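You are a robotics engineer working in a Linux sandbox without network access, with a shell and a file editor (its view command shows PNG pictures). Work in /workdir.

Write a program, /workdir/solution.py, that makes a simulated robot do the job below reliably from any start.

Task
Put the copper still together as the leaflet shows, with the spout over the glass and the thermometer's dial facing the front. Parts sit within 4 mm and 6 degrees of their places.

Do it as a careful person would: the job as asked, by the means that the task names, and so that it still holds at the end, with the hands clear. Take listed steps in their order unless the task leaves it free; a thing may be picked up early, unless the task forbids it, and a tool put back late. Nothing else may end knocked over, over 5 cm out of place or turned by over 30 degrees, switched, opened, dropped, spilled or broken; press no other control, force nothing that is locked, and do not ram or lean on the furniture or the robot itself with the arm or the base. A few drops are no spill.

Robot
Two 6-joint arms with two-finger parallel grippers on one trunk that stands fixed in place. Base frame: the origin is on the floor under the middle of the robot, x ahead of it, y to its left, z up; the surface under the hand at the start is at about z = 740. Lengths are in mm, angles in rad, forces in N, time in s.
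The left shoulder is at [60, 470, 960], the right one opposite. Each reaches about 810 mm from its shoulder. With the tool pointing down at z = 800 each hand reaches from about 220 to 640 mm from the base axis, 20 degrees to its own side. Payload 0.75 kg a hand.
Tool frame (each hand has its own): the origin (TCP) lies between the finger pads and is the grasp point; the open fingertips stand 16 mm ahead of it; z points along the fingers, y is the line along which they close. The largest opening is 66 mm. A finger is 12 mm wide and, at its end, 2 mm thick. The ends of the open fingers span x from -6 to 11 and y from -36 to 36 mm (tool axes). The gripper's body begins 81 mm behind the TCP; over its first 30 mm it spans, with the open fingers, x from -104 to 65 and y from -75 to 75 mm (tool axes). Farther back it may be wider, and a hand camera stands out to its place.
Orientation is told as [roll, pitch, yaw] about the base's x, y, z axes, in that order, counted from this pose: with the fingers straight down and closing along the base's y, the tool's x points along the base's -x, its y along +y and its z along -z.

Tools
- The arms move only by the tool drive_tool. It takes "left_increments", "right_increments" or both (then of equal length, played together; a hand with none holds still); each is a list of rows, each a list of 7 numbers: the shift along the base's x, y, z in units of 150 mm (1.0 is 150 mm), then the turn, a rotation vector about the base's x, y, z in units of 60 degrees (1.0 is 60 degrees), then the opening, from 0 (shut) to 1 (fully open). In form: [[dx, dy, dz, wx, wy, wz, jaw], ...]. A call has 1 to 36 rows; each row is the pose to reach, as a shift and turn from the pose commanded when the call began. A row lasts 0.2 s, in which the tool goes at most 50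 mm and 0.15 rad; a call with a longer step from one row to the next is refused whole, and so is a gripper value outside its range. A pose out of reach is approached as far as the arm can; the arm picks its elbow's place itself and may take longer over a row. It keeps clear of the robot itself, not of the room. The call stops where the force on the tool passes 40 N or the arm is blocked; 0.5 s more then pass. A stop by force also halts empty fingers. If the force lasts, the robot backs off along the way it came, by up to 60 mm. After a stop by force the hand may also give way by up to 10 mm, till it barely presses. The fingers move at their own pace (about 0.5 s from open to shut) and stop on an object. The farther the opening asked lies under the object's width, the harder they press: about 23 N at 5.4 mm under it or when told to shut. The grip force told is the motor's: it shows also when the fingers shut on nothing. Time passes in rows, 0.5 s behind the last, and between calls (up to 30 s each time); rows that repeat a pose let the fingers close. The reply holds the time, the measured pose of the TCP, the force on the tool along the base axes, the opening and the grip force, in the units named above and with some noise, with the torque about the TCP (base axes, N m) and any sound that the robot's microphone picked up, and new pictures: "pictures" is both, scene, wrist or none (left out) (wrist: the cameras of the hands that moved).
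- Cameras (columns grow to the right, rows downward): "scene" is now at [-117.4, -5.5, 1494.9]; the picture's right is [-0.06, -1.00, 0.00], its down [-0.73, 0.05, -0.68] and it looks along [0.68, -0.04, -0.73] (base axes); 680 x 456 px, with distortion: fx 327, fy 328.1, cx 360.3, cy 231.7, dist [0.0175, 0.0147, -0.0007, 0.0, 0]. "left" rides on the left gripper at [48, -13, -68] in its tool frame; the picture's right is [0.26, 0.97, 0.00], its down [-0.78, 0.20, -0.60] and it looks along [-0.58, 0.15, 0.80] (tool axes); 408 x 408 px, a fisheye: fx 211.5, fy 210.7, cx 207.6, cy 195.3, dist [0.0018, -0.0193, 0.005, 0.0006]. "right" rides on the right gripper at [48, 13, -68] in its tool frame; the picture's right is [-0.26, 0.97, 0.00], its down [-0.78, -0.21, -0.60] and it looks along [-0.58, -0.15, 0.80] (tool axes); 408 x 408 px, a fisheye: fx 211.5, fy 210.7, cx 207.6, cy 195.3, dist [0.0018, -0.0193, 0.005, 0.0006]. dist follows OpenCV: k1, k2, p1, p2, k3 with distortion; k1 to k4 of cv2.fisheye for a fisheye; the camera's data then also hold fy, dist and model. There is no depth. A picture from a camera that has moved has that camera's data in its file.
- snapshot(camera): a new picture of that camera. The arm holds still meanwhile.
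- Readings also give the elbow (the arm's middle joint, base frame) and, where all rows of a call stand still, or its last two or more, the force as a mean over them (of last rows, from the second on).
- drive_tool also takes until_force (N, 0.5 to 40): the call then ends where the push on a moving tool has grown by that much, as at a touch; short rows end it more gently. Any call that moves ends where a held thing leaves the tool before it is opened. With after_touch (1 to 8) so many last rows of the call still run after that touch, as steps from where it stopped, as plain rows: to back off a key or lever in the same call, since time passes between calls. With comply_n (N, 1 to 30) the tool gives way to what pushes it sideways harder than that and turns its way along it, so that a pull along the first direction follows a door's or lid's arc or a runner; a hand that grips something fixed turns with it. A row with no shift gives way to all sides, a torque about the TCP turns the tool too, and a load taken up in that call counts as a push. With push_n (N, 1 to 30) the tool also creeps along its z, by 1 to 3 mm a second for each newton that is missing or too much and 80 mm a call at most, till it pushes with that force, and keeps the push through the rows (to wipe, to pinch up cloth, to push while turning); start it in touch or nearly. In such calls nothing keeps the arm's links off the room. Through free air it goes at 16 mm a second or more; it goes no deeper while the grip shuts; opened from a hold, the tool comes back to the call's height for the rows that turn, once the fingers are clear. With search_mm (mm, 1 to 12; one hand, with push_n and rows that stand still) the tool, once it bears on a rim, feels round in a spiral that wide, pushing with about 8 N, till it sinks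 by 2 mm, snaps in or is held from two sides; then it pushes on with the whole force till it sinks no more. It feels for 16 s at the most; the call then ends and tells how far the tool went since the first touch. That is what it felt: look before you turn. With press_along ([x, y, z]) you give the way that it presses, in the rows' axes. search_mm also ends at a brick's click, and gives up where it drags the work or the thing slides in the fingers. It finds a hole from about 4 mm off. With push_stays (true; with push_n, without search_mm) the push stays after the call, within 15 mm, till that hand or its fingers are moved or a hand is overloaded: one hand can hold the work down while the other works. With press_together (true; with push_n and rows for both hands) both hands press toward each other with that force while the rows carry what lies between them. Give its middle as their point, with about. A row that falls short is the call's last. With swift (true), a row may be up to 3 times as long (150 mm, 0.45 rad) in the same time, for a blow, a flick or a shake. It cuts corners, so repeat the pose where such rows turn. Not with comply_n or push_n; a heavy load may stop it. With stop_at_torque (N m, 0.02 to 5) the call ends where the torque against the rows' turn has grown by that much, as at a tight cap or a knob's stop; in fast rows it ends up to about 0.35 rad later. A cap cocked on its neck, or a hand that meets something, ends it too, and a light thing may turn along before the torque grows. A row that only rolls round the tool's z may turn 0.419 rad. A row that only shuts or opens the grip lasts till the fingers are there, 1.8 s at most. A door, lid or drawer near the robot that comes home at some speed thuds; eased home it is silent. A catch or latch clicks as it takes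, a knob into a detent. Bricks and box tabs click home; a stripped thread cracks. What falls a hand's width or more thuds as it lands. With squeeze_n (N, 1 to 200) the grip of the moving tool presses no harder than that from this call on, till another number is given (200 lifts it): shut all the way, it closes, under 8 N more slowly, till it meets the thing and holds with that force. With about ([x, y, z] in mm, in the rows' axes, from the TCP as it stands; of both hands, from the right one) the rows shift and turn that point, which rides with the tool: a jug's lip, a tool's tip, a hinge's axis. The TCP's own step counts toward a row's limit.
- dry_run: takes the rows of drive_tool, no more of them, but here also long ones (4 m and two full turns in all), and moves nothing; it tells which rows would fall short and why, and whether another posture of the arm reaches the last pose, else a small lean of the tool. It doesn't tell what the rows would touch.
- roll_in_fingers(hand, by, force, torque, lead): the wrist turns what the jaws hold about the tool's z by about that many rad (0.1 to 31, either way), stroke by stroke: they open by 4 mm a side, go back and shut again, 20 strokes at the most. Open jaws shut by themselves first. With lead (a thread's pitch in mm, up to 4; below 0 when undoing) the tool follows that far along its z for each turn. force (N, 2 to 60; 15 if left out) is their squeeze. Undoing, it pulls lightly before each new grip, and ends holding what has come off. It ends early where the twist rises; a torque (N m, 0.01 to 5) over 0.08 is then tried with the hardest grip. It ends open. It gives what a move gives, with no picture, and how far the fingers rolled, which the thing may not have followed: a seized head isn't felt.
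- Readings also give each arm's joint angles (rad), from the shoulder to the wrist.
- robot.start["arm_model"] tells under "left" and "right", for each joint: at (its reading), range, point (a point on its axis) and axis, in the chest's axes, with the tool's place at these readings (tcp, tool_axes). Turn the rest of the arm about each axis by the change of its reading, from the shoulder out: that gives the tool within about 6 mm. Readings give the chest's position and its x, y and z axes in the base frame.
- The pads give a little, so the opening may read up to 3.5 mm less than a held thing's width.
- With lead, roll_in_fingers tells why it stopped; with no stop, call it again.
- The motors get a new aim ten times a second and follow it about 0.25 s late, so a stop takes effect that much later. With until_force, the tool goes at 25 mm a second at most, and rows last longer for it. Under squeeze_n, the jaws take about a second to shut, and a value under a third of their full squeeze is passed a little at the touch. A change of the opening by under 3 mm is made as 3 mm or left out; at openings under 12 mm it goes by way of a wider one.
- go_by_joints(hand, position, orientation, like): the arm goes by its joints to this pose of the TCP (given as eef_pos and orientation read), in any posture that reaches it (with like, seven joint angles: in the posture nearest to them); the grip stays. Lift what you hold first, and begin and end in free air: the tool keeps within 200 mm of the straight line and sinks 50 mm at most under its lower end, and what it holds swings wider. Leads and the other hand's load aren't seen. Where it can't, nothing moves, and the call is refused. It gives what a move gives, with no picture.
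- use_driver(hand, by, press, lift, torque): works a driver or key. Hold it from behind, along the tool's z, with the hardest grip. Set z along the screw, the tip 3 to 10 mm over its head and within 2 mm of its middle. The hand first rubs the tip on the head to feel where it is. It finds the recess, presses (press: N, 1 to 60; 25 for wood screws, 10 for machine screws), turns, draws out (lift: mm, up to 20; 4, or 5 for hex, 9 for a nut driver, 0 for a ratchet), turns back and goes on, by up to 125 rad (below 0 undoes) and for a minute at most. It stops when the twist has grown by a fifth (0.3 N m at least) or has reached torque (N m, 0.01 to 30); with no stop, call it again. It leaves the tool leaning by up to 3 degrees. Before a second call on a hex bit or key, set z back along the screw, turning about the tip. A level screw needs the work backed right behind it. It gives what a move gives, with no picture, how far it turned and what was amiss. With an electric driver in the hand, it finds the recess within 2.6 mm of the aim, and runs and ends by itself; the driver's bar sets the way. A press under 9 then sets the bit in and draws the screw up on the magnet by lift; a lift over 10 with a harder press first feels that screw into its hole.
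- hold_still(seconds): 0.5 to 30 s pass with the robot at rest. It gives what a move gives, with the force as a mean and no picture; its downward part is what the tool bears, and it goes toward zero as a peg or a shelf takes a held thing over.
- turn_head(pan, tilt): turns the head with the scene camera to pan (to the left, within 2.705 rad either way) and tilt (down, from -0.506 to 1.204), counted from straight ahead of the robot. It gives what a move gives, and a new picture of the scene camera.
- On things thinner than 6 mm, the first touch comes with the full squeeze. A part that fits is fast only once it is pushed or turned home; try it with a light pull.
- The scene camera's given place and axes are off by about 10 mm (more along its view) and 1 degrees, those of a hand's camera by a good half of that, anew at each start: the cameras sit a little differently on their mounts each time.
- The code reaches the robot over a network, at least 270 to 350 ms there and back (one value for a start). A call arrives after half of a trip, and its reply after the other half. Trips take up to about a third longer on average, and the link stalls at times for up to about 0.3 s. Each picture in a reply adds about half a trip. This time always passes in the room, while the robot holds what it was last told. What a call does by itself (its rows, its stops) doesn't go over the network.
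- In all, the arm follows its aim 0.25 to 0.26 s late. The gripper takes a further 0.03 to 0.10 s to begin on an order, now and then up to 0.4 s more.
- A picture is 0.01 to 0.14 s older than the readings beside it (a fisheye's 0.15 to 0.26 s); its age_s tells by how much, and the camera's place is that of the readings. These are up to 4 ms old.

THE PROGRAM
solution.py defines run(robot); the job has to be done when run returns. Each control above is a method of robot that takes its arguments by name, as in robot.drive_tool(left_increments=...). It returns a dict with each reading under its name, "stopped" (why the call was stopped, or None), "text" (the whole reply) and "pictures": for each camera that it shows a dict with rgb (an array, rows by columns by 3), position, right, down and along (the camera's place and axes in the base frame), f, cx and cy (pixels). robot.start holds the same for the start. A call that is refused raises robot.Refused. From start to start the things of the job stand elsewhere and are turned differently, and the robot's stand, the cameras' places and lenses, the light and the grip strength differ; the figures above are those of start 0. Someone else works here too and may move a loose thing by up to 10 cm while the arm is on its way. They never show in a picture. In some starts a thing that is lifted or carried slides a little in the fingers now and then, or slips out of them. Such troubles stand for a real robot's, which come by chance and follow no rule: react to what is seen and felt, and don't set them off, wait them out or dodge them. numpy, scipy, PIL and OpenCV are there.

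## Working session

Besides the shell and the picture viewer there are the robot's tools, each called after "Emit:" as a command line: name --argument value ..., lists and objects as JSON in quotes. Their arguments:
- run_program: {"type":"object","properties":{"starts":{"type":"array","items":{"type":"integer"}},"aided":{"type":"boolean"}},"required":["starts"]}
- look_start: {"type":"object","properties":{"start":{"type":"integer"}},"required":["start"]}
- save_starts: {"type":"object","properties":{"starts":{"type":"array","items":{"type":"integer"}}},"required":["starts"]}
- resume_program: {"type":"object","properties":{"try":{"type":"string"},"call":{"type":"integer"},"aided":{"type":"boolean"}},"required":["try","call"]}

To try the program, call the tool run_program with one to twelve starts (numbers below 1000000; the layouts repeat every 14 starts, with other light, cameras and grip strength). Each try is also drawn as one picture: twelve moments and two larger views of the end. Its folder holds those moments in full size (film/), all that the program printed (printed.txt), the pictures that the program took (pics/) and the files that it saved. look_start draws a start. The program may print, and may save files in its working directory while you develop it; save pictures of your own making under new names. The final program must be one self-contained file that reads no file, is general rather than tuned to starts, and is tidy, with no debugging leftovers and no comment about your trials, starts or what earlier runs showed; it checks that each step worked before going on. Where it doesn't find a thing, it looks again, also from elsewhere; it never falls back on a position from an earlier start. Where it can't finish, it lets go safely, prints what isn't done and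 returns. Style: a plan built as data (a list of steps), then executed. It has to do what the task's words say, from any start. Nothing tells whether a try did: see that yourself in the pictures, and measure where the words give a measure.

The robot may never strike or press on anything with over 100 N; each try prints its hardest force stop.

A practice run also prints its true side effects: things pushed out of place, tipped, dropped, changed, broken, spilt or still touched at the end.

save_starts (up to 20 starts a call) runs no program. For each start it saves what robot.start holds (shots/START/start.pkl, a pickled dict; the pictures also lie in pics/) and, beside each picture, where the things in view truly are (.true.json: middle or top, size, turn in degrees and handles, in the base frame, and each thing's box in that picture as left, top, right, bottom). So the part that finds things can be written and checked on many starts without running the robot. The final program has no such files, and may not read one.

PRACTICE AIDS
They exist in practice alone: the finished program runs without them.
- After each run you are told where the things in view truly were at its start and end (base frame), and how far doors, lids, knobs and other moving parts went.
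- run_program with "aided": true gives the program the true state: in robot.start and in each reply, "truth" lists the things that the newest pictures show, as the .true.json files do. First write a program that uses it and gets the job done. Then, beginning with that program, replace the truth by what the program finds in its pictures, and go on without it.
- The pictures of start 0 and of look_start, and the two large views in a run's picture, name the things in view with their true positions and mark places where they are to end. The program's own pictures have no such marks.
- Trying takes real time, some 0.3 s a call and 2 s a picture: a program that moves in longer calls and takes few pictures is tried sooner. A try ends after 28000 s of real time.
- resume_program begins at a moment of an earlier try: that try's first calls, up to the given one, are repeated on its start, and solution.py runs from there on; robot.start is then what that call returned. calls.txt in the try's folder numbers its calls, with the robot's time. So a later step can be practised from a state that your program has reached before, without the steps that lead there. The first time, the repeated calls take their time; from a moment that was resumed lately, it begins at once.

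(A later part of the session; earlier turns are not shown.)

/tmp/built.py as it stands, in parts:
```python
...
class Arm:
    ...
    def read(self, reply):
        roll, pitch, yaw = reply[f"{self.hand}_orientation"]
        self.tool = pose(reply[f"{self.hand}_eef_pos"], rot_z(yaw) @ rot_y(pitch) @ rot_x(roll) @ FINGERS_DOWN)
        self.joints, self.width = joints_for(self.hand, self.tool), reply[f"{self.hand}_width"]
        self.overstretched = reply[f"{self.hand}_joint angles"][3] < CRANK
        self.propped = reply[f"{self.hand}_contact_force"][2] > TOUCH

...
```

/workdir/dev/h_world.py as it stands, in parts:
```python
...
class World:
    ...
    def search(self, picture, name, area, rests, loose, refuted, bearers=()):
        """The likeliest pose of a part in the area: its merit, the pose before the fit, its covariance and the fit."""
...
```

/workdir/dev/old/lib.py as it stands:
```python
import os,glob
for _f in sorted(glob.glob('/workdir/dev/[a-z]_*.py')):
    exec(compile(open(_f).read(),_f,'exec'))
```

```bash
cd /workdir/dev; cat f_track.py k_run.py; cat t75.py; cat zo.py
```

```text
# ---------------------------------------------------------------- keeping track of where things are

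SWAY = variance(0.6, 0.22)  # the share of an arm's error that changes with its posture
MOUNT = variance((6, 5, 7), 0.6)  # how far a hand's camera may sit from where it is said to
FIT_ERROR = variance(0.25, 0.35)
POOR_SUPPORT, GOOD_SUPPORT, FIRM_SUPPORT, MOST_SURPRISE = 0.22, 0.33, 0.45, 5.0
FINGER_SUPPORT, TURN_VOTES = 0.55, 2.5
TRIAL_STARTS = np.random.default_rng(0).normal(size=(900, 6)) * np.linspace(0, 1.6, 900)[:, None] ** 0.5


class Frames:
    """Kalman filter over a tree of frames. Each stands at parent @ given @ own, of which `own` is estimated."""

    def __init__(self):
        self.parent, self.given, self.own, self.slot = {}, {}, {}, {}
        self.cov = np.zeros((0, 0))

    def put(self, name, parent, place, cov, given=np.eye(4)):
        """Starts the estimate of a frame afresh; `place` counts from its parent."""
        if name not in self.slot:
            self.slot[name] = slice(len(self.cov), len(self.cov) + 6)
            self.cov = np.pad(self.cov, (0, 6))
        slot = self.slot[name]
        self.cov[slot], self.cov[:, slot] = 0, 0
        self.cov[slot, slot] = cov
        self.parent[name], self.given[name], self.own[name] = parent, given, place

    def loosen(self, name, cov):
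        self.cov[self.slot[name], self.slot[name]] += cov

    def restart(self, name, move, cov):
        """Moves an estimate in its own frame, and loosens it."""
        self.own[name] = self.own[name] @ move
        self.loosen(name, cov)

    def respin(self, name, turn):
        """Tells the same estimate in axes that are turned by `turn`."""
        slot, back = self.slot[name], transfer(inverse(turn))
        self.own[name] = self.own[name] @ turn
        self.cov[slot] = back @ self.cov[slot]
        self.cov[:, slot] = self.cov[:, slot] @ back.T

    def fade(self, name, keep, cov):
        """Lets a passing error die away to the share `keep`, while a new one of size `cov` takes over."""
        self.own[name] = twist(keep * untwist(self.own[name]))
        self.cov[self.slot[name]] *= keep
        self.cov[:, self.slot[name]] *= keep
        self.loosen(name, (1 - keep ** 2) * cov)

    def place(self, name):
        return np.eye(4) if name is None else self.place(self.parent[name]) @ self.given[name] @ self.own[name]

    def between(self, name, other):
        return inverse(self.place(other)) @ self.place(name)

    def leverage(self, name, other):
        """How the errors of all frames move `name` against `other`, told in the frame `name`."""
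        rows = np.zeros((6, len(self.cov)))
        for frame, sign in ((name, 1), (other, -1)):
            while frame:
                rows[:, self.slot[frame]] += sign * transfer(self.place(frame))
                frame = self.parent[frame]
        return transfer(inverse(self.place(name))) @ rows

    def spread(self, name, other):
        rows = self.leverage(name, other)
        return rows @ self.cov @ rows.T

    def update(self, name, other, seen, weight, pull):
        """Takes in that `name` is near `seen` against `other`; a motion m from there costs m'Wm / 2 - pull'm."""
        soften = np.linalg.inv(np.eye(6) + weight @ FIT_ERROR)
        weight, pull, rows = soften @ weight, soften @ pull, self.leverage(name, other)
        cross, before, step = self.cov @ rows.T, dict(self.own), np.zeros(len(self.cov))
        gain = cross @ np.linalg.inv(np.eye(6) + weight @ rows @ cross)
        for _ in range(3):
            step = gain @ (pull - weight @ (untwist(inverse(seen) @ self.between(name, other)) - rows @ step))
            self.own = {frame: own @ twist(step[self.slot[frame]]) for frame, own in before.items()}
        self.cov -= gain @ weight @ cross.T
        self.cov = (self.cov + self.cov.T) / 2


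class Fit:
    """The pose at which a shape's edges best agree with a picture, given where it is expected."""

    def __init__(self, picture, camera, shape, others, expected, cov, start=None):
        self.place, self.support, self.count, self.surprise = expected if start is None else start, 0.0, 0, 0.0
        self.levers, self.ballots = np.zeros((0, 6)), np.zeros(0)
        cov = cov + FIT_ERROR
        prior = np.linalg.inv(cov)
        roam = cov if start is None else np.linalg.inv(prior + np.linalg.inv(variance(5, 5)))
        for _ in range(4):
            edges = Edges(picture, camera, shape, self.place, [*others, (shape, self.place)])
            if len(edges) < 14:
                self.support, self.count = 0.0, 0
                return
            lever = np.c_[edges.pull, np.cross(edges.points - self.place[:3, 3], edges.pull)]
            rows = (lever.reshape(-1, 3) @ self.place[:3, :3]).reshape(-1, 6)
            reach = int(np.clip(3 * np.percentile(np.sum(rows @ roam * rows, 1), 85) ** 0.5, 3, 26))
            edges.search(picture, reach)
            mean = untwist(inverse(self.place) @ expected)
            width = max(reach / 7, 1.5)
            starts = self.best_starts(edges, rows, roam, width) if reach > 4 else [np.zeros(6)]
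            _, step, shift, weight, pull = max((self.settle(edges, rows, mean, prior, s, width) for s in starts),
                                               key=lambda result: result[0])
            self.at = self.place  # DEV
            self.place, self.weight, self.pull = self.place @ twist(step), weight, pull - weight @ step
            borne_out = edges.support(shift, 1.0)
            self.support, self.count = borne_out.mean(), len(edges)
            self.shows_turn = np.sum(rows[:, 5] ** 2 * (borne_out - GOOD_SUPPORT)) > 60
            self.levers, self.ballots = rows / np.linalg.norm(edges.pull, axis=1)[:, None], borne_out - GOOD_SUPPORT
            self.surprise = np.sqrt((step - mean) @ prior @ (step - mean))
            self.edges = edges  # DEV
            if np.percentile(np.abs(shift), 90) < 1.5:
                return
            roam = np.linalg.inv(prior + weight / 30)

    @property
    def votes(self):
        return (self.support - GOOD_SUPPORT) * self.count

    def turn_votes(self, axis):
        """How many of the edges that tell the turn about the z of the frame `axis` bear the fit out."""
        return self.ballots @ (np.abs(self.levers @ transfer(axis)[:, 5]) > 12)

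    @staticmethod
    def best_starts(edges, rows, roam, width):
        trials = TRIAL_STARTS @ np.linalg.cholesky(roam).T
        some = slice(None, None, len(edges) // 70 + 1)
        scores = edges.support(trials @ rows[some].T, 1.3 * width, some).mean(1)
        return [trials[0], *trials[np.argsort(-scores)[:4]]]

    @staticmethod
    def settle(edges, rows, mean, prior, start, width):
        """Pairs edges and solves in turn. Two more unknowns let the outline swell by size and by glare."""
        rows = np.c_[rows, 0.2 * np.linalg.norm(edges.pull, axis=1), 0.15 * np.clip(edges.contrast[:, 0], -1, 1)]
        step, firm = np.r_[start, 0, 0], np.eye(8)
        firm[:6, :6] = prior
        for width in np.geomspace(1.3 * width, 0.9, 7):
            offset, trust = edges.pair(rows @ step, width)
            weighted = rows * (trust / (2 + 4 * width ** 2))[:, None]
            weight, pull = weighted.T @ rows, weighted.T @ offset
            step = np.linalg.solve(weight + firm, pull + np.r_[prior @ mean, 0, 0])
        shift, stray = rows @ step, step[:6] - mean
        score = edges.support(shift, 1.2).sum() / 3 - stray @ prior @ stray / 2
        spare = weight[:6, 6:] @ np.linalg.inv(weight[6:, 6:] + np.eye(2))
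        return score, step[:6], shift, weight[:6, :6] - spare @ weight[6:, :6], pull[:6] - spare @ pull[6:]


# ---------------------------------------------------------------- the job

MOST_ATTEMPTS, MOST_REPEATS = 20, 6  # of one step, and of one hitch in it
MOST_OFF, MOST_ASKEW = 3.5, 5 * DEG


class Survey:
    text = "find the base and the parts"

    @staticmethod
    def done(worker):
        return worker.world.table is not None

    @staticmethod
    def attempt(worker):
        worker.survey()


class Seat:
    """One step of the leaflet: a part, its place on the base, the turns of it that are as good,
    and the part that covers it later."""

    def __init__(self, name, at, entry, turns=1, mates=(), loose=False, under=None):
        self.name, self.text, self.under = name, f"put the {name} in its place", under
        self.needed = [name, "base", *(other for _, other, _ in mates)]
        station = Station("base", pose(at), entry, mates, loose)
        self.goals = [station.turned(k * 2 * np.pi / turns) for k in range(turns)]

    def done(self, worker):
        world = worker.world
        if any(world.trust.get(name) != SURE for name in self.needed) or world.frames.parent[self.name] in HANDS:
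            return False
        place, goal = world.frames.between(self.name, "base"), self.goals[0]
        sideways, high = goal.miss(world, world.place(self.name))
        tilt, turn = np.arccos(min(place[2, 2], 1)), wrap(heading(place), 2 * np.pi / len(self.goals)) * (len(self.goals) < ROUND)
        dev_check(self.name, f"{sideways:.1f} {high:.1f} mm tilt {tilt / DEG:.1f} turn {turn / DEG:.1f}")  # DEV
        patience = max(worker.seatings[self.name] - (6 if goal.loose else 1), 0)
        if goal.loose:
            apart = np.hypot(*(world.frames.between(self.name, "pipe") - WELL)[:2, 3])
            dev_check("lean", f"apart {apart:.2f}")  # DEV
            neat = apart < 1.7 + 0.3 * patience and max(tilt, abs(turn)) < (3.1 + 0.5 * patience) * DEG
            return neat and max(sideways, abs(high)) < MOST_OFF
        neat = gap(place, goal.local)[0] < MOST_OFF + 0.4 * patience and abs(turn) < (3 + 0.7 * patience) * DEG
        fits = max(sideways, abs(high)) < MOST_OFF and max(tilt, abs(turn)) < MOST_ASKEW
        return fits and (neat or self.topmost(world) is not self) or world.roofed(self.name)

    def topmost(self, world):
        """The step whose part has to come off before this one's can be moved; this step if none."""
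        above = next((step for step in PLAN if isinstance(step, Seat) and step.name == self.under), None)
        if above and above.name in world.trust and above.goals[0].miss(world, world.place(above.name))[0] < 25:
            return above.topmost(world)
        return self

    def attempt(self, worker):
        world = worker.world
        if world.frames.parent.get(self.name) == "base" and self.name not in worker.confirmed:
            world.doubt(self.name)
        if self.name not in map(world.held, HANDS) or any(world.trust.get(name) != SURE for name in self.needed):
            worker.put_away()
            worker.account(*self.needed)
            if next_step(worker) is not self:
                return
        top, goal = self.topmost(world), self.goals[0]
        if top is not self:
            worker.bring(top.name, table_stations(world, top.name))
        elif goal.loose and world.frames.parent[self.name] not in HANDS and max(goal.miss(world, world.place(self.name))) < MOST_OFF + 2:
            worker.turn_in_place(self.name, goal)
        else:
            turned = [goal.turned(a, REGRIP_COST + abs(a)) for a in np.arange(-150, 181, 30) * DEG if goal.loose and a]
            worker.bring(self.name, self.goals + turned, lambda: table_stations(world, self.name))


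class Inspect:
    text = "check the whole still"

    @staticmethod
    def done(worker):
        return worker.inspected

    @staticmethod
    def attempt(worker):
        world, tried = worker.world, []
        for point, distance in (((-85, 0, 90), 170), ((90, 0, 70), 170), ((-40, 0, 240), 130)):
            hand = worker.view(carry(world.place("base"), point), distance, tried, np.outer((1, -1), world.place("base")[:3, 1]))
            if hand:
                world.look(hand)
        worker.inspected = True


PLAN = [
    Survey,
    Seat("burner", (-85, 0, 16.3), 4, ROUND, under="trivet"),
    Seat("trivet", (-85, 0, 8.2), 8, 3, under="pot"),
    Seat("pot", (-85, 0, 58), 8, 2, [((0, 0, 0), "trivet", (0, 0, 50))], under="head"),
    Seat("head", (-85, 0, 134), 12, ROUND, [((0, 0, 11.6), "pot", (0, 0, 87.6))], under="pipe"),
    Seat("glass", (131.3, 0, 16.3), 4, ROUND, under="bucket"),
    Seat("bucket", (55.1, 0, 72.6), 6, under="pipe"),
    Seat("pipe", (-15, 0, 164), 12, 1, [((-PIN_X, 0, 48.2), "head", (0, 0, 77.9)), ((PIN_X, 0, 12.2), "bucket", (0, 0, 103.6))],
         under="thermometer"),
    Seat("thermometer", (-55, 0, 280), 13, 1, [((0, 0, -20.8), "pipe", (-40, 0, 95.4))], loose=True),
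    Inspect,
]


def next_step(worker):
    return next((step for step in PLAN if not step.done(worker)), None)


def run(robot):
    worker = Worker(robot)
    worker = dev_resume(worker)  # DEV
    attempts, hitches = collections.Counter(), collections.Counter()
    while (step := next_step(worker)) and attempts[step] < MOST_ATTEMPTS and MOST_REPEATS not in hitches.values():
        attempts[step] += 1
        dev_checkpoint(worker, step)  # DEV
        try:
            step.attempt(worker)
        except (Hitch, robot.Refused) as hitch:
            note("HITCH", hitch)  # DEV
            worker.shun_poses()
            hitches[step, str(hitch)] += 1
            print(f"While trying to {step.text}: {hitch}")
    for action in (worker.put_away, lambda: worker.park(*HANDS)):
        try:
            action()
        except (Hitch, robot.Refused) as hitch:
            print(hitch)
    for step in PLAN:
        if not step.done(worker):
            print("Not done:", step.text)
import glob,re,sys
for d in sorted(glob.glob('../runs/02[12567]_*')+glob.glob('../runs/03*')):
    try: L=open(d+'/out.txt').read().split('\n')
    except Exception: continue
    out=[];cur=None
    for l in L:
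        m=re.search(r'plan thermometer: (\w)\w+ cost ([\d.]+).*width ([\d.]+) swivel (\S+) tilt (\d+)',l)
        if m: cur=dict(h=m[1],c=m[2],w=float(m[3]),sw=m[4],t=m[5],v=[],n=0,tilt=None,held=False,to=''); out.append(cur); continue
        if cur is None: continue
        if l.startswith('STEP'): cur=None; continue
        if l.startswith('  to '): cur['held']=True; cur['to']=l.split()[1]
        if 'opened' in l: cur['held']=False; cur['end']=l.split('tilt')[-1].strip()
        m=re.search(r'ther \S+v(-?\d+)',l)
        if m and cur['held']: cur['v'].append(int(m[1]))
        if l.startswith('    to 7 '):
            cur['n']+=1
            if cur['tilt'] is None: cur['tilt']=l.split('tilt')[-1].strip()
    if out: print(d[8:11],d.split('start')[1],'L%d'%(int(d.split('start')[1])%14),' | '.join(f"w{c['w']:.0f} c{c['c']} sw{c['sw']} {c['to']} v{sorted(c['v'])[len(c['v'])//2] if c['v'] else '-'} n{c['n']} t{c['tilt']}>{c.get('end')}" for c in out))
# zoom overlay: zo.py 017_49 name mm n n n  -> undistorted crop round the part (or a local point), raw + overlay
from lib import *
import sys
from sheet import sheet
DEVS['out']=open('/dev/null','w')
ims=[];lb=[];pt=None;size=390
for a in sys.argv[1:]:
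    if '_' in a: d=glob.glob('/workdir/runs/'+a.replace('_','_start'))[0]; continue
    if a.isalpha(): name=a; mm=KIT[a].shape.radius*1.2; pt=KIT[a].shape.centre; continue
    if a.endswith('mm'): mm=float(a[:-2]); continue
    if ',' in a: pt=np.array(eval(a),float); continue
    w,p=restore(f'{d}/w{int(a):03d}.pkl'); w.look(p.eye.split()[0]); cam=w.place(p.eye); T=w.place(name)
    c=carry(inverse(cam),carry(T,pt)); z=unit(c); x=unit(np.cross(z,cam[2,:3])) if abs(z@cam[2,:3])<.97 else unit(np.cross([0,1,0],z)); y=np.cross(z,x)
    v,u=np.mgrid[-mm:mm:size*1j,-mm:mm:size*1j]; px=p.project(c+u[...,None]*x+v[...,None]*y).astype(np.float32)
    im=np.ascontiguousarray(cv2.remap(p.rgb,px,None,cv2.INTER_CUBIC).clip(0,255).astype(np.uint8)[:,:,::-1])
    for n in w.parts():
        if n=='leaflet': continue
        e=Edges(p,cam,KIT[n].shape,w.place(n),w.bodies(p.eye),900); q=carry(inverse(cam),e.points); q=q*(np.linalg.norm(c)/(q@z))[:,None]-c
        for s in np.c_[q@x,q@y]: cv2.circle(im,tuple((((s+mm)/2/mm*(size-1))*8).round().astype(int)),6,(0,255,0) if n==name else (255,255,0),-1,cv2.LINE_AA,3)
    ims.append(im); lb.append(f'{d[-3:]}#{a} d{np.linalg.norm(c):.0f}')
sheet(ims,'/workdir/pics/s.png',3,lb)
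```

```bash
cd /workdir/runs; grep -n "thermometer" 030_start146/out.txt | grep -E "plan|STEP" | head; awk '/plan thermometer/{f=1} f' 030_start146/out.txt | cut -c1-230 | head -70
```

```text
1:STEP c0 t0 find the base and the parts unsure: ['base', 'pot', 'bucket', 'head', 'holder', 'burner', 'glass', 'trivet', 'pipe', 'thermometer']
11:STEP c35 t77 put the burner in its place unsure: ['base', 'pot', 'bucket', 'head', 'holder', 'burner', 'glass', 'trivet', 'pipe', 'thermometer']
230:STEP c249 t615 put the thermometer in its place unsure: []
232:  plan thermometer: right cost 11.7 of 11.7 (direct 11.7) width 11.4 swivel 14 tilt 43
296:STEP c310 t730 put the thermometer in its place unsure: ['thermometer']
378:  plan thermometer: left cost 7.5 of 7.5 (direct 7.5) width 33.4 swivel 0 tilt 32
415:STEP c403 t1252 put the thermometer in its place unsure: ['thermometer']
  plan thermometer: right cost 11.7 of 11.7 (direct 11.7) width 11.4 swivel 14 tilt 43
      jump thermometer 0.55 0.9 -> 0.76 [ 0.9 -0.8 -2.3 -4.1 -0.  -0. ]
   #101 c252 r righ 0.86/1.0 ther 0.76/0.9v0 thermometer [11.5 -6.8 -1.6] yaw -0.0 tilt 62.7/62
    approach 28: off 55.4 mm 4.3 deg [  1.5   5.9 -55.1]
   #102 c254 r righ 0.90/1.1 ther 0.52/1.1v0 thermometer [12.  -6.4 -1.4] yaw -2.1 tilt 62.7/62
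    approach 0: off 27.3 mm 1.1 deg [  0.3   0.5 -27.3]
   #103 c256 r righ 0.88/1.0 ther 0.67/1.3v0 thermometer [10.4 -6.7 -0.3] yaw -1.8 tilt 62.7/62
    approach 0: off 2.9 mm 0.2 deg [-0.5  1.5  2.4]
   #104 c258 r righ 0.87/1.4 ther 0.62/0.7v0 thermometer [10.3 -6.7 -0.1] yaw -1.7 tilt 62.7/62
    approach 0: off 0.7 mm 0.2 deg [-0.2 -0.   0.6]
    closed: width 11.0 of 11.4, grip off [-1.  -0.  -0.5 -0.1 -0.3  0.1]
   #105 c261 r ther 0.78/1.2v0 thermometer [10.6 -7.7  0.1] yaw -4.2 tilt 67.7/63
  to base [-55.   0. 280.] 0
      jump thermometer 0.51 2.7 -> 0.78 [ 2.7 -1.1 -0.5 -1.3 -1.2  2.4]
   #106 c265 r ther 0.78/0.8v0 base 0.70/0.2 pipe 0.68/0.8v1 pot 0.47/0.3~v2 buck 0.67/0.2~v0 hold 0.84/0.7 thermometer [ 9.9 -6.9  2.9] yaw 0.4 tilt 2.0/9
   #107 c267 r ther 0.77/0.2v0 pipe 0.73/0.6v2 base 0.71/0.3 pot 0.48/0.3~v-1 buck 0.70/0.3~v0 hold 0.78/0.3 thermometer [10.2 -6.8  3.3] yaw 1.5 tilt 0.2/7
    to 19 [0. 0. 0.] off [ 0.8  1.4 18. ] [6.5, 13.6, 4.7] true [-50.3   2.8 296. ] yaw -2 tilt 7
   #108 c269 r ther 0.79/0.1v0 pipe 0.70/0.3v3 base 0.67/0.3 pot 0.45/0.3~v1 buck 0.66/0.3~v0 hold 0.79/0.4 thermometer [10.3 -6.8  2.5] yaw 1.0 tilt 0.6/8
    to 7 [0. 0. 0.] off [ 0.8  1.2 15.2] [6.0, 11.1, 7.4] true [-50.3   2.8 294. ] yaw -2 tilt 8
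   #109 c272 r ther 0.79/0.1v0 pipe 0.75/0.2v2 base 0.69/0.3 pot 0.44/0.5~v-1 buck 0.71/0.2~v0 hold 0.82/0.3 thermometer [10.2 -6.5  3.5] yaw 0.9 tilt 0.3/7
    to 19 [0. 0. 0.] off [ 0.6 -0.3 19.1] [6.3, 12.9, 4.4] true [-50.6   0.8 297. ] yaw -2 tilt 7
   #110 c274 r ther 0.78/0.2v0 pipe 0.73/0.5v3 base 0.70/0.4 pot 0.49/0.3~v1 buck 0.65/0.2~v0 hold 0.79/0.3 thermometer [10.7 -6.1  2.6] yaw 0.9 tilt 0.7/8
    to 7 [0. 0. 0.] off [-0.1  0.9 15.1] [6.8, 11.3, 7.9] true [-51.4   2.  294. ] yaw -2 tilt 8
   #111 c277 r ther 0.76/0.1v0 pipe 0.73/0.3v4 base 0.70/0.3 pot 0.50/0.3v4 buck 0.67/0.5~v0 hold 0.77/0.2 thermometer [10.3 -6.9  2.8] yaw 1.1 tilt 0.3/7
    to 19 [-0.1  2.   0. ] off [ 0.7  2.2 18.3] [-6.8, -11.9, -5.8] true [-50.1   3.8 297. ] yaw -2 tilt 7
   #112 c279 r ther 0.75/0.2v0 pipe 0.66/0.7v4 base 0.71/0.2 pot 0.54/0.3v2 buck 0.65/0.3~v0 hold 0.80/0.1 thermometer [10.5 -6.1  2.5] yaw 1.2 tilt 0.6/8
    to 7 [-0.1  2.   0. ] off [ 1.2  3.5 15.1] [5.6, 12.2, 7.9] true [-49.9   4.7 294. ] yaw -2 tilt 8
   #113 c282 r ther 0.78/0.1v0 pipe 0.70/0.6v1 base 0.71/0.2 pot 0.46/0.4~v1 buck 0.67/0.2~v0 hold 0.80/0.4 thermometer [ 9.8 -6.8  3.2] yaw 1.2 tilt 0.1/7
    to 19 [ 0.1 -2.   0. ] off [ 0.5 -0.9 18.7] [7.7, 13.6, 5.3] true [-50.6   0.8 297. ] yaw -2 tilt 7
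   #114 c284 r ther 0.78/0.1v0 pipe 0.64/0.2v2 base 0.68/0.4 pot 0.45/0.2~v-0 buck 0.71/0.3~v0 hold 0.80/0.3 thermometer [10.4 -6.2  2.4] yaw 1.0 tilt 0.6/8
    to 7 [ 0.1 -2.   0. ] off [ 0.9 -1.4 14.9] [5.2, 10.7, 7.1] true [-50.8  -0.2 294. ] yaw -2 tilt 8
   #115 c287 r ther 0.78/0.1v0 pipe 0.73/0.3v1 base 0.67/0.4 pot 0.45/0.3~v-2 buck 0.66/0.4~v0 hold 0.80/0.1 thermometer [10.4 -6.1  2.9] yaw 1.0 tilt 0.2/7
    to 19 [-2.  -0.1  0. ] off [-1.   0.8 18.4] [-5.7, -11.2, -5.3] true [-52.4   2.1 297. ] yaw -2 tilt 7
   #116 c289 r ther 0.77/0.2v0 pipe 0.69/0.4v5 base 0.71/0.3 pot 0.45/0.3~v-1 buck 0.68/0.2~v0 hold 0.77/0.2 thermometer [10.6 -6.6  3.4] yaw 0.9 tilt 0.8/8
    to 7 [-2.  -0.1  0. ] off [-2.   1.3 14.8] [6.9, 11.0, 6.2] true [-53.2   3.3 293. ] yaw -2 tilt 8
   #117 c292 r ther 0.78/0.2v0 pipe 0.71/0.2v3 base 0.69/0.3 pot 0.47/0.2~v1 buck 0.75/0.3~v0 hold 0.83/0.2 thermometer [10.3 -6.2  2.4] yaw 0.9 tilt 0.3/7
    to 19 [2.  0.1 0. ] off [ 1.8  0.9 18.8] [-7.0, -10.9, -5.9] true [-49.5   1.6 298. ] yaw -2 tilt 7
   #118 c294 r ther 0.78/0.1v0 pipe 0.68/0.4v1 base 0.69/0.4 pot 0.52/0.2~v-0 buck 0.73/0.3~v0 hold 0.81/0.2 thermometer [10.4 -6.3  3.4] yaw 1.2 tilt 0.3/8
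    to 7 [2.  0.1 0. ] off [4.2 0.9 7.9] [6.7, 13.5, 4.5] true [-47.5   1.3 286. ] yaw -2 tilt 8
   #119 c296 r ther 0.79/0.2v0 pipe 0.63/0.5v3 base 0.68/0.2 pot 0.45/0.4~v-0 buck 0.73/0.8~v0 hold 0.86/0.2 thermometer [ 9.3 -6.7  3.8] yaw 0.8 tilt 8.1/8
    to -3.0 [2.  0.1 0. ] off [3.4 2.6 0.3] [7.8, 13.3, 4.7] true [-48.3   2.4 278. ] yaw -2 tilt 8
      jump thermometer 0.64 2.0 -> 0.76 [ 0.6 -0.1  0.6  4.2 -0.5  0.4]
   #120 c299 r ther 0.76/0.7v0 pipe 0.72/1.1v3 base 0.68/0.3 pot 0.46/0.5~v0 buck 0.67/0.3~v0 hold 0.82/0.0 thermometer [ 7.4 -7.6  3. ] yaw 2.6 tilt 7.5/18
    to -1.0 0.0 off [3.9 1.1 0.9] [5.4, 10.8, 2.9] true [-47.3   2.3 279. ] yaw -3 tilt 18
    ease 4.10 1.1 true [-47.3   2.3 279. ] yaw -3 tilt 18
   #121 c301 r ther 0.65/1.7v0 pipe 0.60/0.9v2 base 0.68/0.6 pot 0.36/0.5~v-2 buck 0.59/0.4~v0 hold 0.85/0.1 thermometer [ 8.  -7.6  1.8] yaw 3.0 tilt 2.9/25
    to -1.0 0.0 off [ 1.1  1.1 -0.9] [4.2, 10.1, 1.9] true [-50.3   2.8 278. ] yaw -4 tilt 25
    ease 1.53 -0.8 true [-50.3   2.8 278. ] yaw -4 tilt 25
      jump thermometer 0.42 1.1 -> 0.73 [-0.2 -0.4  1.1  7.4 -0.5 -0.1]
   #122 c303 r ther 0.73/1.1v0 pipe 0.65/0.5v4 base 0.65/0.4 POT! 0.32/0.3 buck 0.58/0.7~v0 hold 0.83/0.2 thermometer [ 8.  -8.1  2.9] yaw 4.0 tilt 0.6/28
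    to -1.0 0.0 off [0.4 0.  1.3] [4.5, 9.9, 2.5] true [-50.3   2.8 279. ] yaw -5 tilt 28
    ease 0.42 1.3 true [-50.3   2.8 279. ] yaw -5 tilt 28
      jump thermometer 0.53 1.9 -> 0.76 [-0.2 -0.1  0.4  7.5 -0.2  0. ]
   #123 c305 r ther 0.76/1.1v0 pipe 0.64/0.4v4 base 0.64/0.3 pot 0.35/0.2~v1 buck 0.53/0.3~v0 hold 0.85/0.2 thermometer [ 7.2 -8.7  3.1] yaw 4.5 tilt 1.2/29
    to -1.0 0.0 off [0.6 0.3 1.5] [3.8, 9.5, 0.9] true [-49.1   3.6 279. ] yaw -5 tilt 29
    ease 0.68 1.5 true [-49.1   3.6 279. ] yaw -5 tilt 29
      jump thermometer 0.52 2.2 -> 0.69 [-0.3 -0.6  0.3  6.9 -0.1 -0.2]
   #124 c307 r ther 0.69/1.0v0 pipe 0.66/0.4v5 base 0.66/0.3 pot 0.38/0.0v7 buck 0.61/0.4~v0 hold 0.87/0.1 thermometer [ 7.1 -9.5  2.8] yaw 5.0 tilt 1.1/30
    to -1.0 0.0 off [0.3 0.5 1.3] [4.5, 9.1, 0.7] true [-49.    4.6 279. ] yaw -6 tilt 30
    ease 0.55 1.3 true [-49.    4.6 279. ] yaw -6 tilt 30
    opened true [-49.4   7.7 278. ] yaw 7 tilt 34
      jump thermometer 0.20 1.8 -> 0.47 [-3.8  2.3 -2.6 15.8 -0.1  0.1]
   #125 c310 r righ 0.78/1.0 base 0.70/0.3 pipe 0.58/0.5v5 pot 0.38/0.4v1 buck 0.54/0.6~v0 head 0.80/0.2 ther 0.47/2.7v0 hold 0.84/0.2 thermometer [ -33.2 -132.   263.2] yaw 92.1 tilt 15.7/90
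    released true [  0.1 123.8   6.5] yaw 87 tilt 90
STEP c310 t730 put the thermometer in its place unsure: ['thermometer']
      jump thermometer 0.22 3.1 -> 0.58 [ -1.8 -12.2   0.2  -1.7  -2.9  -2.7]
   #126 c313 r righ 0.85/1.2 pipe 0.61/0.5v4 base 0.73/0.3 buck 0.63/0.6~v0 pot 0.46/0.2~v-2 head 0.40/0.4 ther 0.58/2.9v1 hold 0.86/0.6 thermometer [ -32.5 -144.   259.8] yaw 88.7 tilt 14.2/90
    confirm thermometer: seen True moved 12.3 4.2 settled True [ -32.5 -144.   259.8] yaw 88.7 tilt 14.2/90
   #127 c317 l left 0.81/0.6 pipe 0.81/1.3v6 base 0.68/0.5 buck 0.69/1.1~v0 pot 0.72/0.7v44 hold 0.90/0.6 head 0.47/0.4 THER! 0.06/1.1 thermometer [ -32.7 -143.7  259.6] yaw 88.7 tilt 14.2/90
      poll 1 views 6/5 [  61.  -257.5   19.5] yaw -41.0 tilt 0.0/90
```

```bash
cd /workdir/dev; python t75.py | cut -c1-250
```

```text
021 74 L4 w33 c14.7 sw0 base v- n3 t2>6
021 76 L6 w11 c11.7 sw14  v- n0 tNone>None | w11 c16.2 sw0 base v- n1 t1>6
021 77 L7 w33 c7.0 sw0 base v- n1 t1>0
021 78 L8 w11 c2.2 sw0 base v- n1 t2>6 | w33 c5.2 sw0 None v- n0 tNone>90 | w33 c6.9 sw0 base v- n1 t3>6
021 80 L10 w33 c12.1 sw0 base v- n1 t1>6
021 81 L11 w11 c0.9 sw0 base v- n1 t1>6
021 83 L13 w11 c1.0 sw0 base v- n1 t1>6
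022 87 L3 w11 c6.8 sw0 base v- n1 t1>4
022 88 L4 w33 c14.7 sw0 base v- n1 t1>6
022 89 L5 w11 c2.9 sw14 base v- n1 t1>6
022 90 L6 w11 c7.9 sw14 base v- n1 t2>6
022 91 L7 w33 c7.0 sw0 base v- n1 t1>0
022 92 L8 w11 c2.3 sw0 base v- n1 t1>4
022 93 L9 w33 c9.7 sw-14 base v- n1 t14>90 | w33 c8.3 sw0 base v- n1 t1>2
025 100 L2 w11 c5.8 sw0 base v0 n1 t0>0
025 101 L3 w11 c6.8 sw0 base v0 n1 t2>4
025 102 L4 w33 c14.4 sw0 base v7 n2 t1>6
025 103 L5 w11 c2.8 sw14 base v0 n2 t1>6
025 104 L6 w11 c10.7 sw0 base v0 n1 t0>0
025 105 L7 w33 c7.0 sw0 base v2 n1 t1>6
025 97 L13 w11 c1.0 sw0 base v0 n1 t0>0
025 98 L0 w11 c14.6 sw14 base v0 n1 t0>3
026 106 L8 w11 c2.2 sw0 base v0 n1 t1>6
026 107 L9 w33 c8.2 sw0 base v5 n2 t1>5
026 108 L10 w33 c12.2 sw0 base v1 n1 t0>6
026 109 L11 w11 c0.9 sw0 base v0 n1 t2>5
026 110 L12 w33 c16.4 sw0 None v2 n0 tNone>90 | w33 c7.0 sw0 base v15 n0 tNone>None
026 111 L13 w11 c1.0 sw0 base v3 n2 t1>6
026 112 L0 w11 c14.5 sw14 base v0 n1 t5>0
026 113 L1 w33 c5.3 sw0 base v5 n1 t1>5
026 114 L2 w11 c5.7 sw0 base v4 n2 t0>6
026 115 L3 w11 c7.0 sw0 base v0 n1 t2>0
027 116 L4 w33 c14.7 sw0 base v- n0 tNone>None
027 117 L5 w11 c2.9 sw14 base v0 n1 t1>1
027 118 L6 w11 c11.3 sw0 base v- n0 tNone>None | w33 c24.9 sw0 None v6 n0 tNone>90 | w33 c7.0 sw0 base v4 n1 t3>6
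027 124 L12 w33 c16.5 sw0 None v4 n0 tNone>90 | w33 c7.3 sw0 base v8 n1 t5>6
030 142 L2 w11 c5.7 sw0 base v0 n1 t1>0
030 143 L3 w11 c6.8 sw0 base v0 n1 t1>0
030 144 L4 w33 c14.5 sw0 base v1 n1 t1>6
030 145 L5 w11 c3.1 sw14 base v0 n1 t2>0
030 146 L6 w11 c11.7 sw14 base v0 n6 t8>34 | w33 c7.5 sw0 base v2 n1 t1>0
030 147 L7 w33 c7.0 sw0 base v5 n1 t1>6
030 148 L8 w11 c2.3 sw0 base v0 n1 t1>0
030 149 L9 w33 c8.1 sw0 base v4 n1 t1>6
```

```bash
cd /workdir/dev; cat > t76.py <<'E'
import glob,re,numpy as np
for d in sorted(glob.glob('../runs/02[23567]_*')+glob.glob('../runs/03*')):
    try: L=open(d+'/out.txt').read().split('\n')
    except Exception: continue
    on=False;out=[]
    for l in L:
        if 'plan thermometer' in l: on=True
        if l.startswith('STEP') : on=False
        if l.startswith('  to ') and on and l.split()[1]!='base': on=False
        if on and re.match(r'    to -(3|7)',l):
            m=re.search(r'off \[([^\]]*)\]',l); v=np.array(m[1].split(),float); out.append(f'{np.hypot(*v[:2]):.1f}/{v[2]:.1f}')
        if on and l.startswith('    ease'): out.append('e'+l.split()[1])
        if on and 'opened' in l: out.append('|')
    if out: print(d[8:11],d.split('start')[1],' '.join(out))
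E
python t76.py; grep -n "PINCH\b" *.py | grep -v "^t\|^job" | cut -c1-200; grep -n "def thermometer" -A22 d_parts.py; grep -n "def pipe" -A22 d_parts.py | cut -c1-220
```

```text
022 87 0.8/-0.5 e1.03 e0.15 |
022 88 0.8/-0.8 e0.64 e0.44 |
022 89 1.1/0.4 e0.44 |
022 90 1.2/-0.0 e0.37 |
022 91 0.8/-0.4 e1.52 e0.86 e0.55 |
022 92 0.0/0.2 e0.23 |
022 93 4.0/2.8 1.8/-3.7 e0.67 e0.65 e2.09 e0.52 | 0.7/-0.5 e0.59 e0.37 |
023 94 0.9/-0.3 e0.81 e0.05 |
023 95 0.5/-0.6 e0.27 |
023 96 0.6/-0.5 e0.26 |
025 100 0.6/0.1 e0.41 |
025 101 0.4/-0.3 e0.94 e0.80 e2.03 e1.55 e0.92 |
025 102 0.7/-1.8 e0.43 |
025 103 0.4/1.1 e0.75 e0.70 e0.78 |
025 104 0.9/-0.2 e1.08 e0.72 e0.79 |
025 105 0.4/-0.4 e1.35 e1.63 e1.68 e1.61 e1.20 e1.52 e1.70 e1.78 |
025 97 1.4/0.3 e0.32 |
025 98 1.1/1.1 e0.61 e0.98 e1.06 e0.51 |
026 106 0.3/-0.1 e0.77 e0.28 |
026 107 1.2/-0.5 e1.58 e0.17 |
026 108 1.5/-0.2 e0.72 e1.05 e1.18 e1.14 e1.09 e0.65 |
026 109 1.1/0.1 e1.88 e1.71 e4.27 e1.17 e1.29 e0.49 |
026 111 2.4/-0.8 e0.49 |
026 112 0.8/1.6 e1.37 e0.52 |
026 113 2.3/-0.8 e0.44 |
026 114 0.9/0.4 e0.35 e0.18 e0.19 |
026 115 0.8/1.0 e0.95 e0.22 |
027 117 0.7/0.1 e1.22 e1.34 e0.27 |
027 118 0.8/-0.5 e0.64 e0.45 |
027 124 0.2/-0.8 e0.56 |
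030 142 0.7/-0.4 e0.92 e0.63 |
030 143 1.0/-0.6 e0.70 e0.96 e0.81 e0.38 |
030 144 1.0/-0.8 e1.27 e0.54 |
030 145 0.3/1.0 e0.76 e0.55 |
030 146 4.3/0.3 e4.10 e1.53 e0.42 e0.68 e0.55 | 0.6/-0.4 e0.93 e0.69 |
030 147 0.5/-0.4 e0.15 |
030 148 0.2/-0.8 e0.17 |
030 149 0.4/-0.7 e1.12 e0.62 |
d_parts.py:10:PINCH = pose((0, 0, FINGERTIP - 6))
h_world.py:162:        return told_in(self.frames.between(self.frames.parent[name], name) @ PINCH, variance(shift, turn))
h_world.py:167:        pinch, camera, others = self.place(hand) @ PINCH, self.place(picture.eye), self.bodies(picture.eye, name)
j_act.py:236:        world.frames.put(name, hand, hold, told_in(inverse(hold) @ PINCH, variance(1.2, 2.5 + abs(swivel) / DEG / 3)))
```

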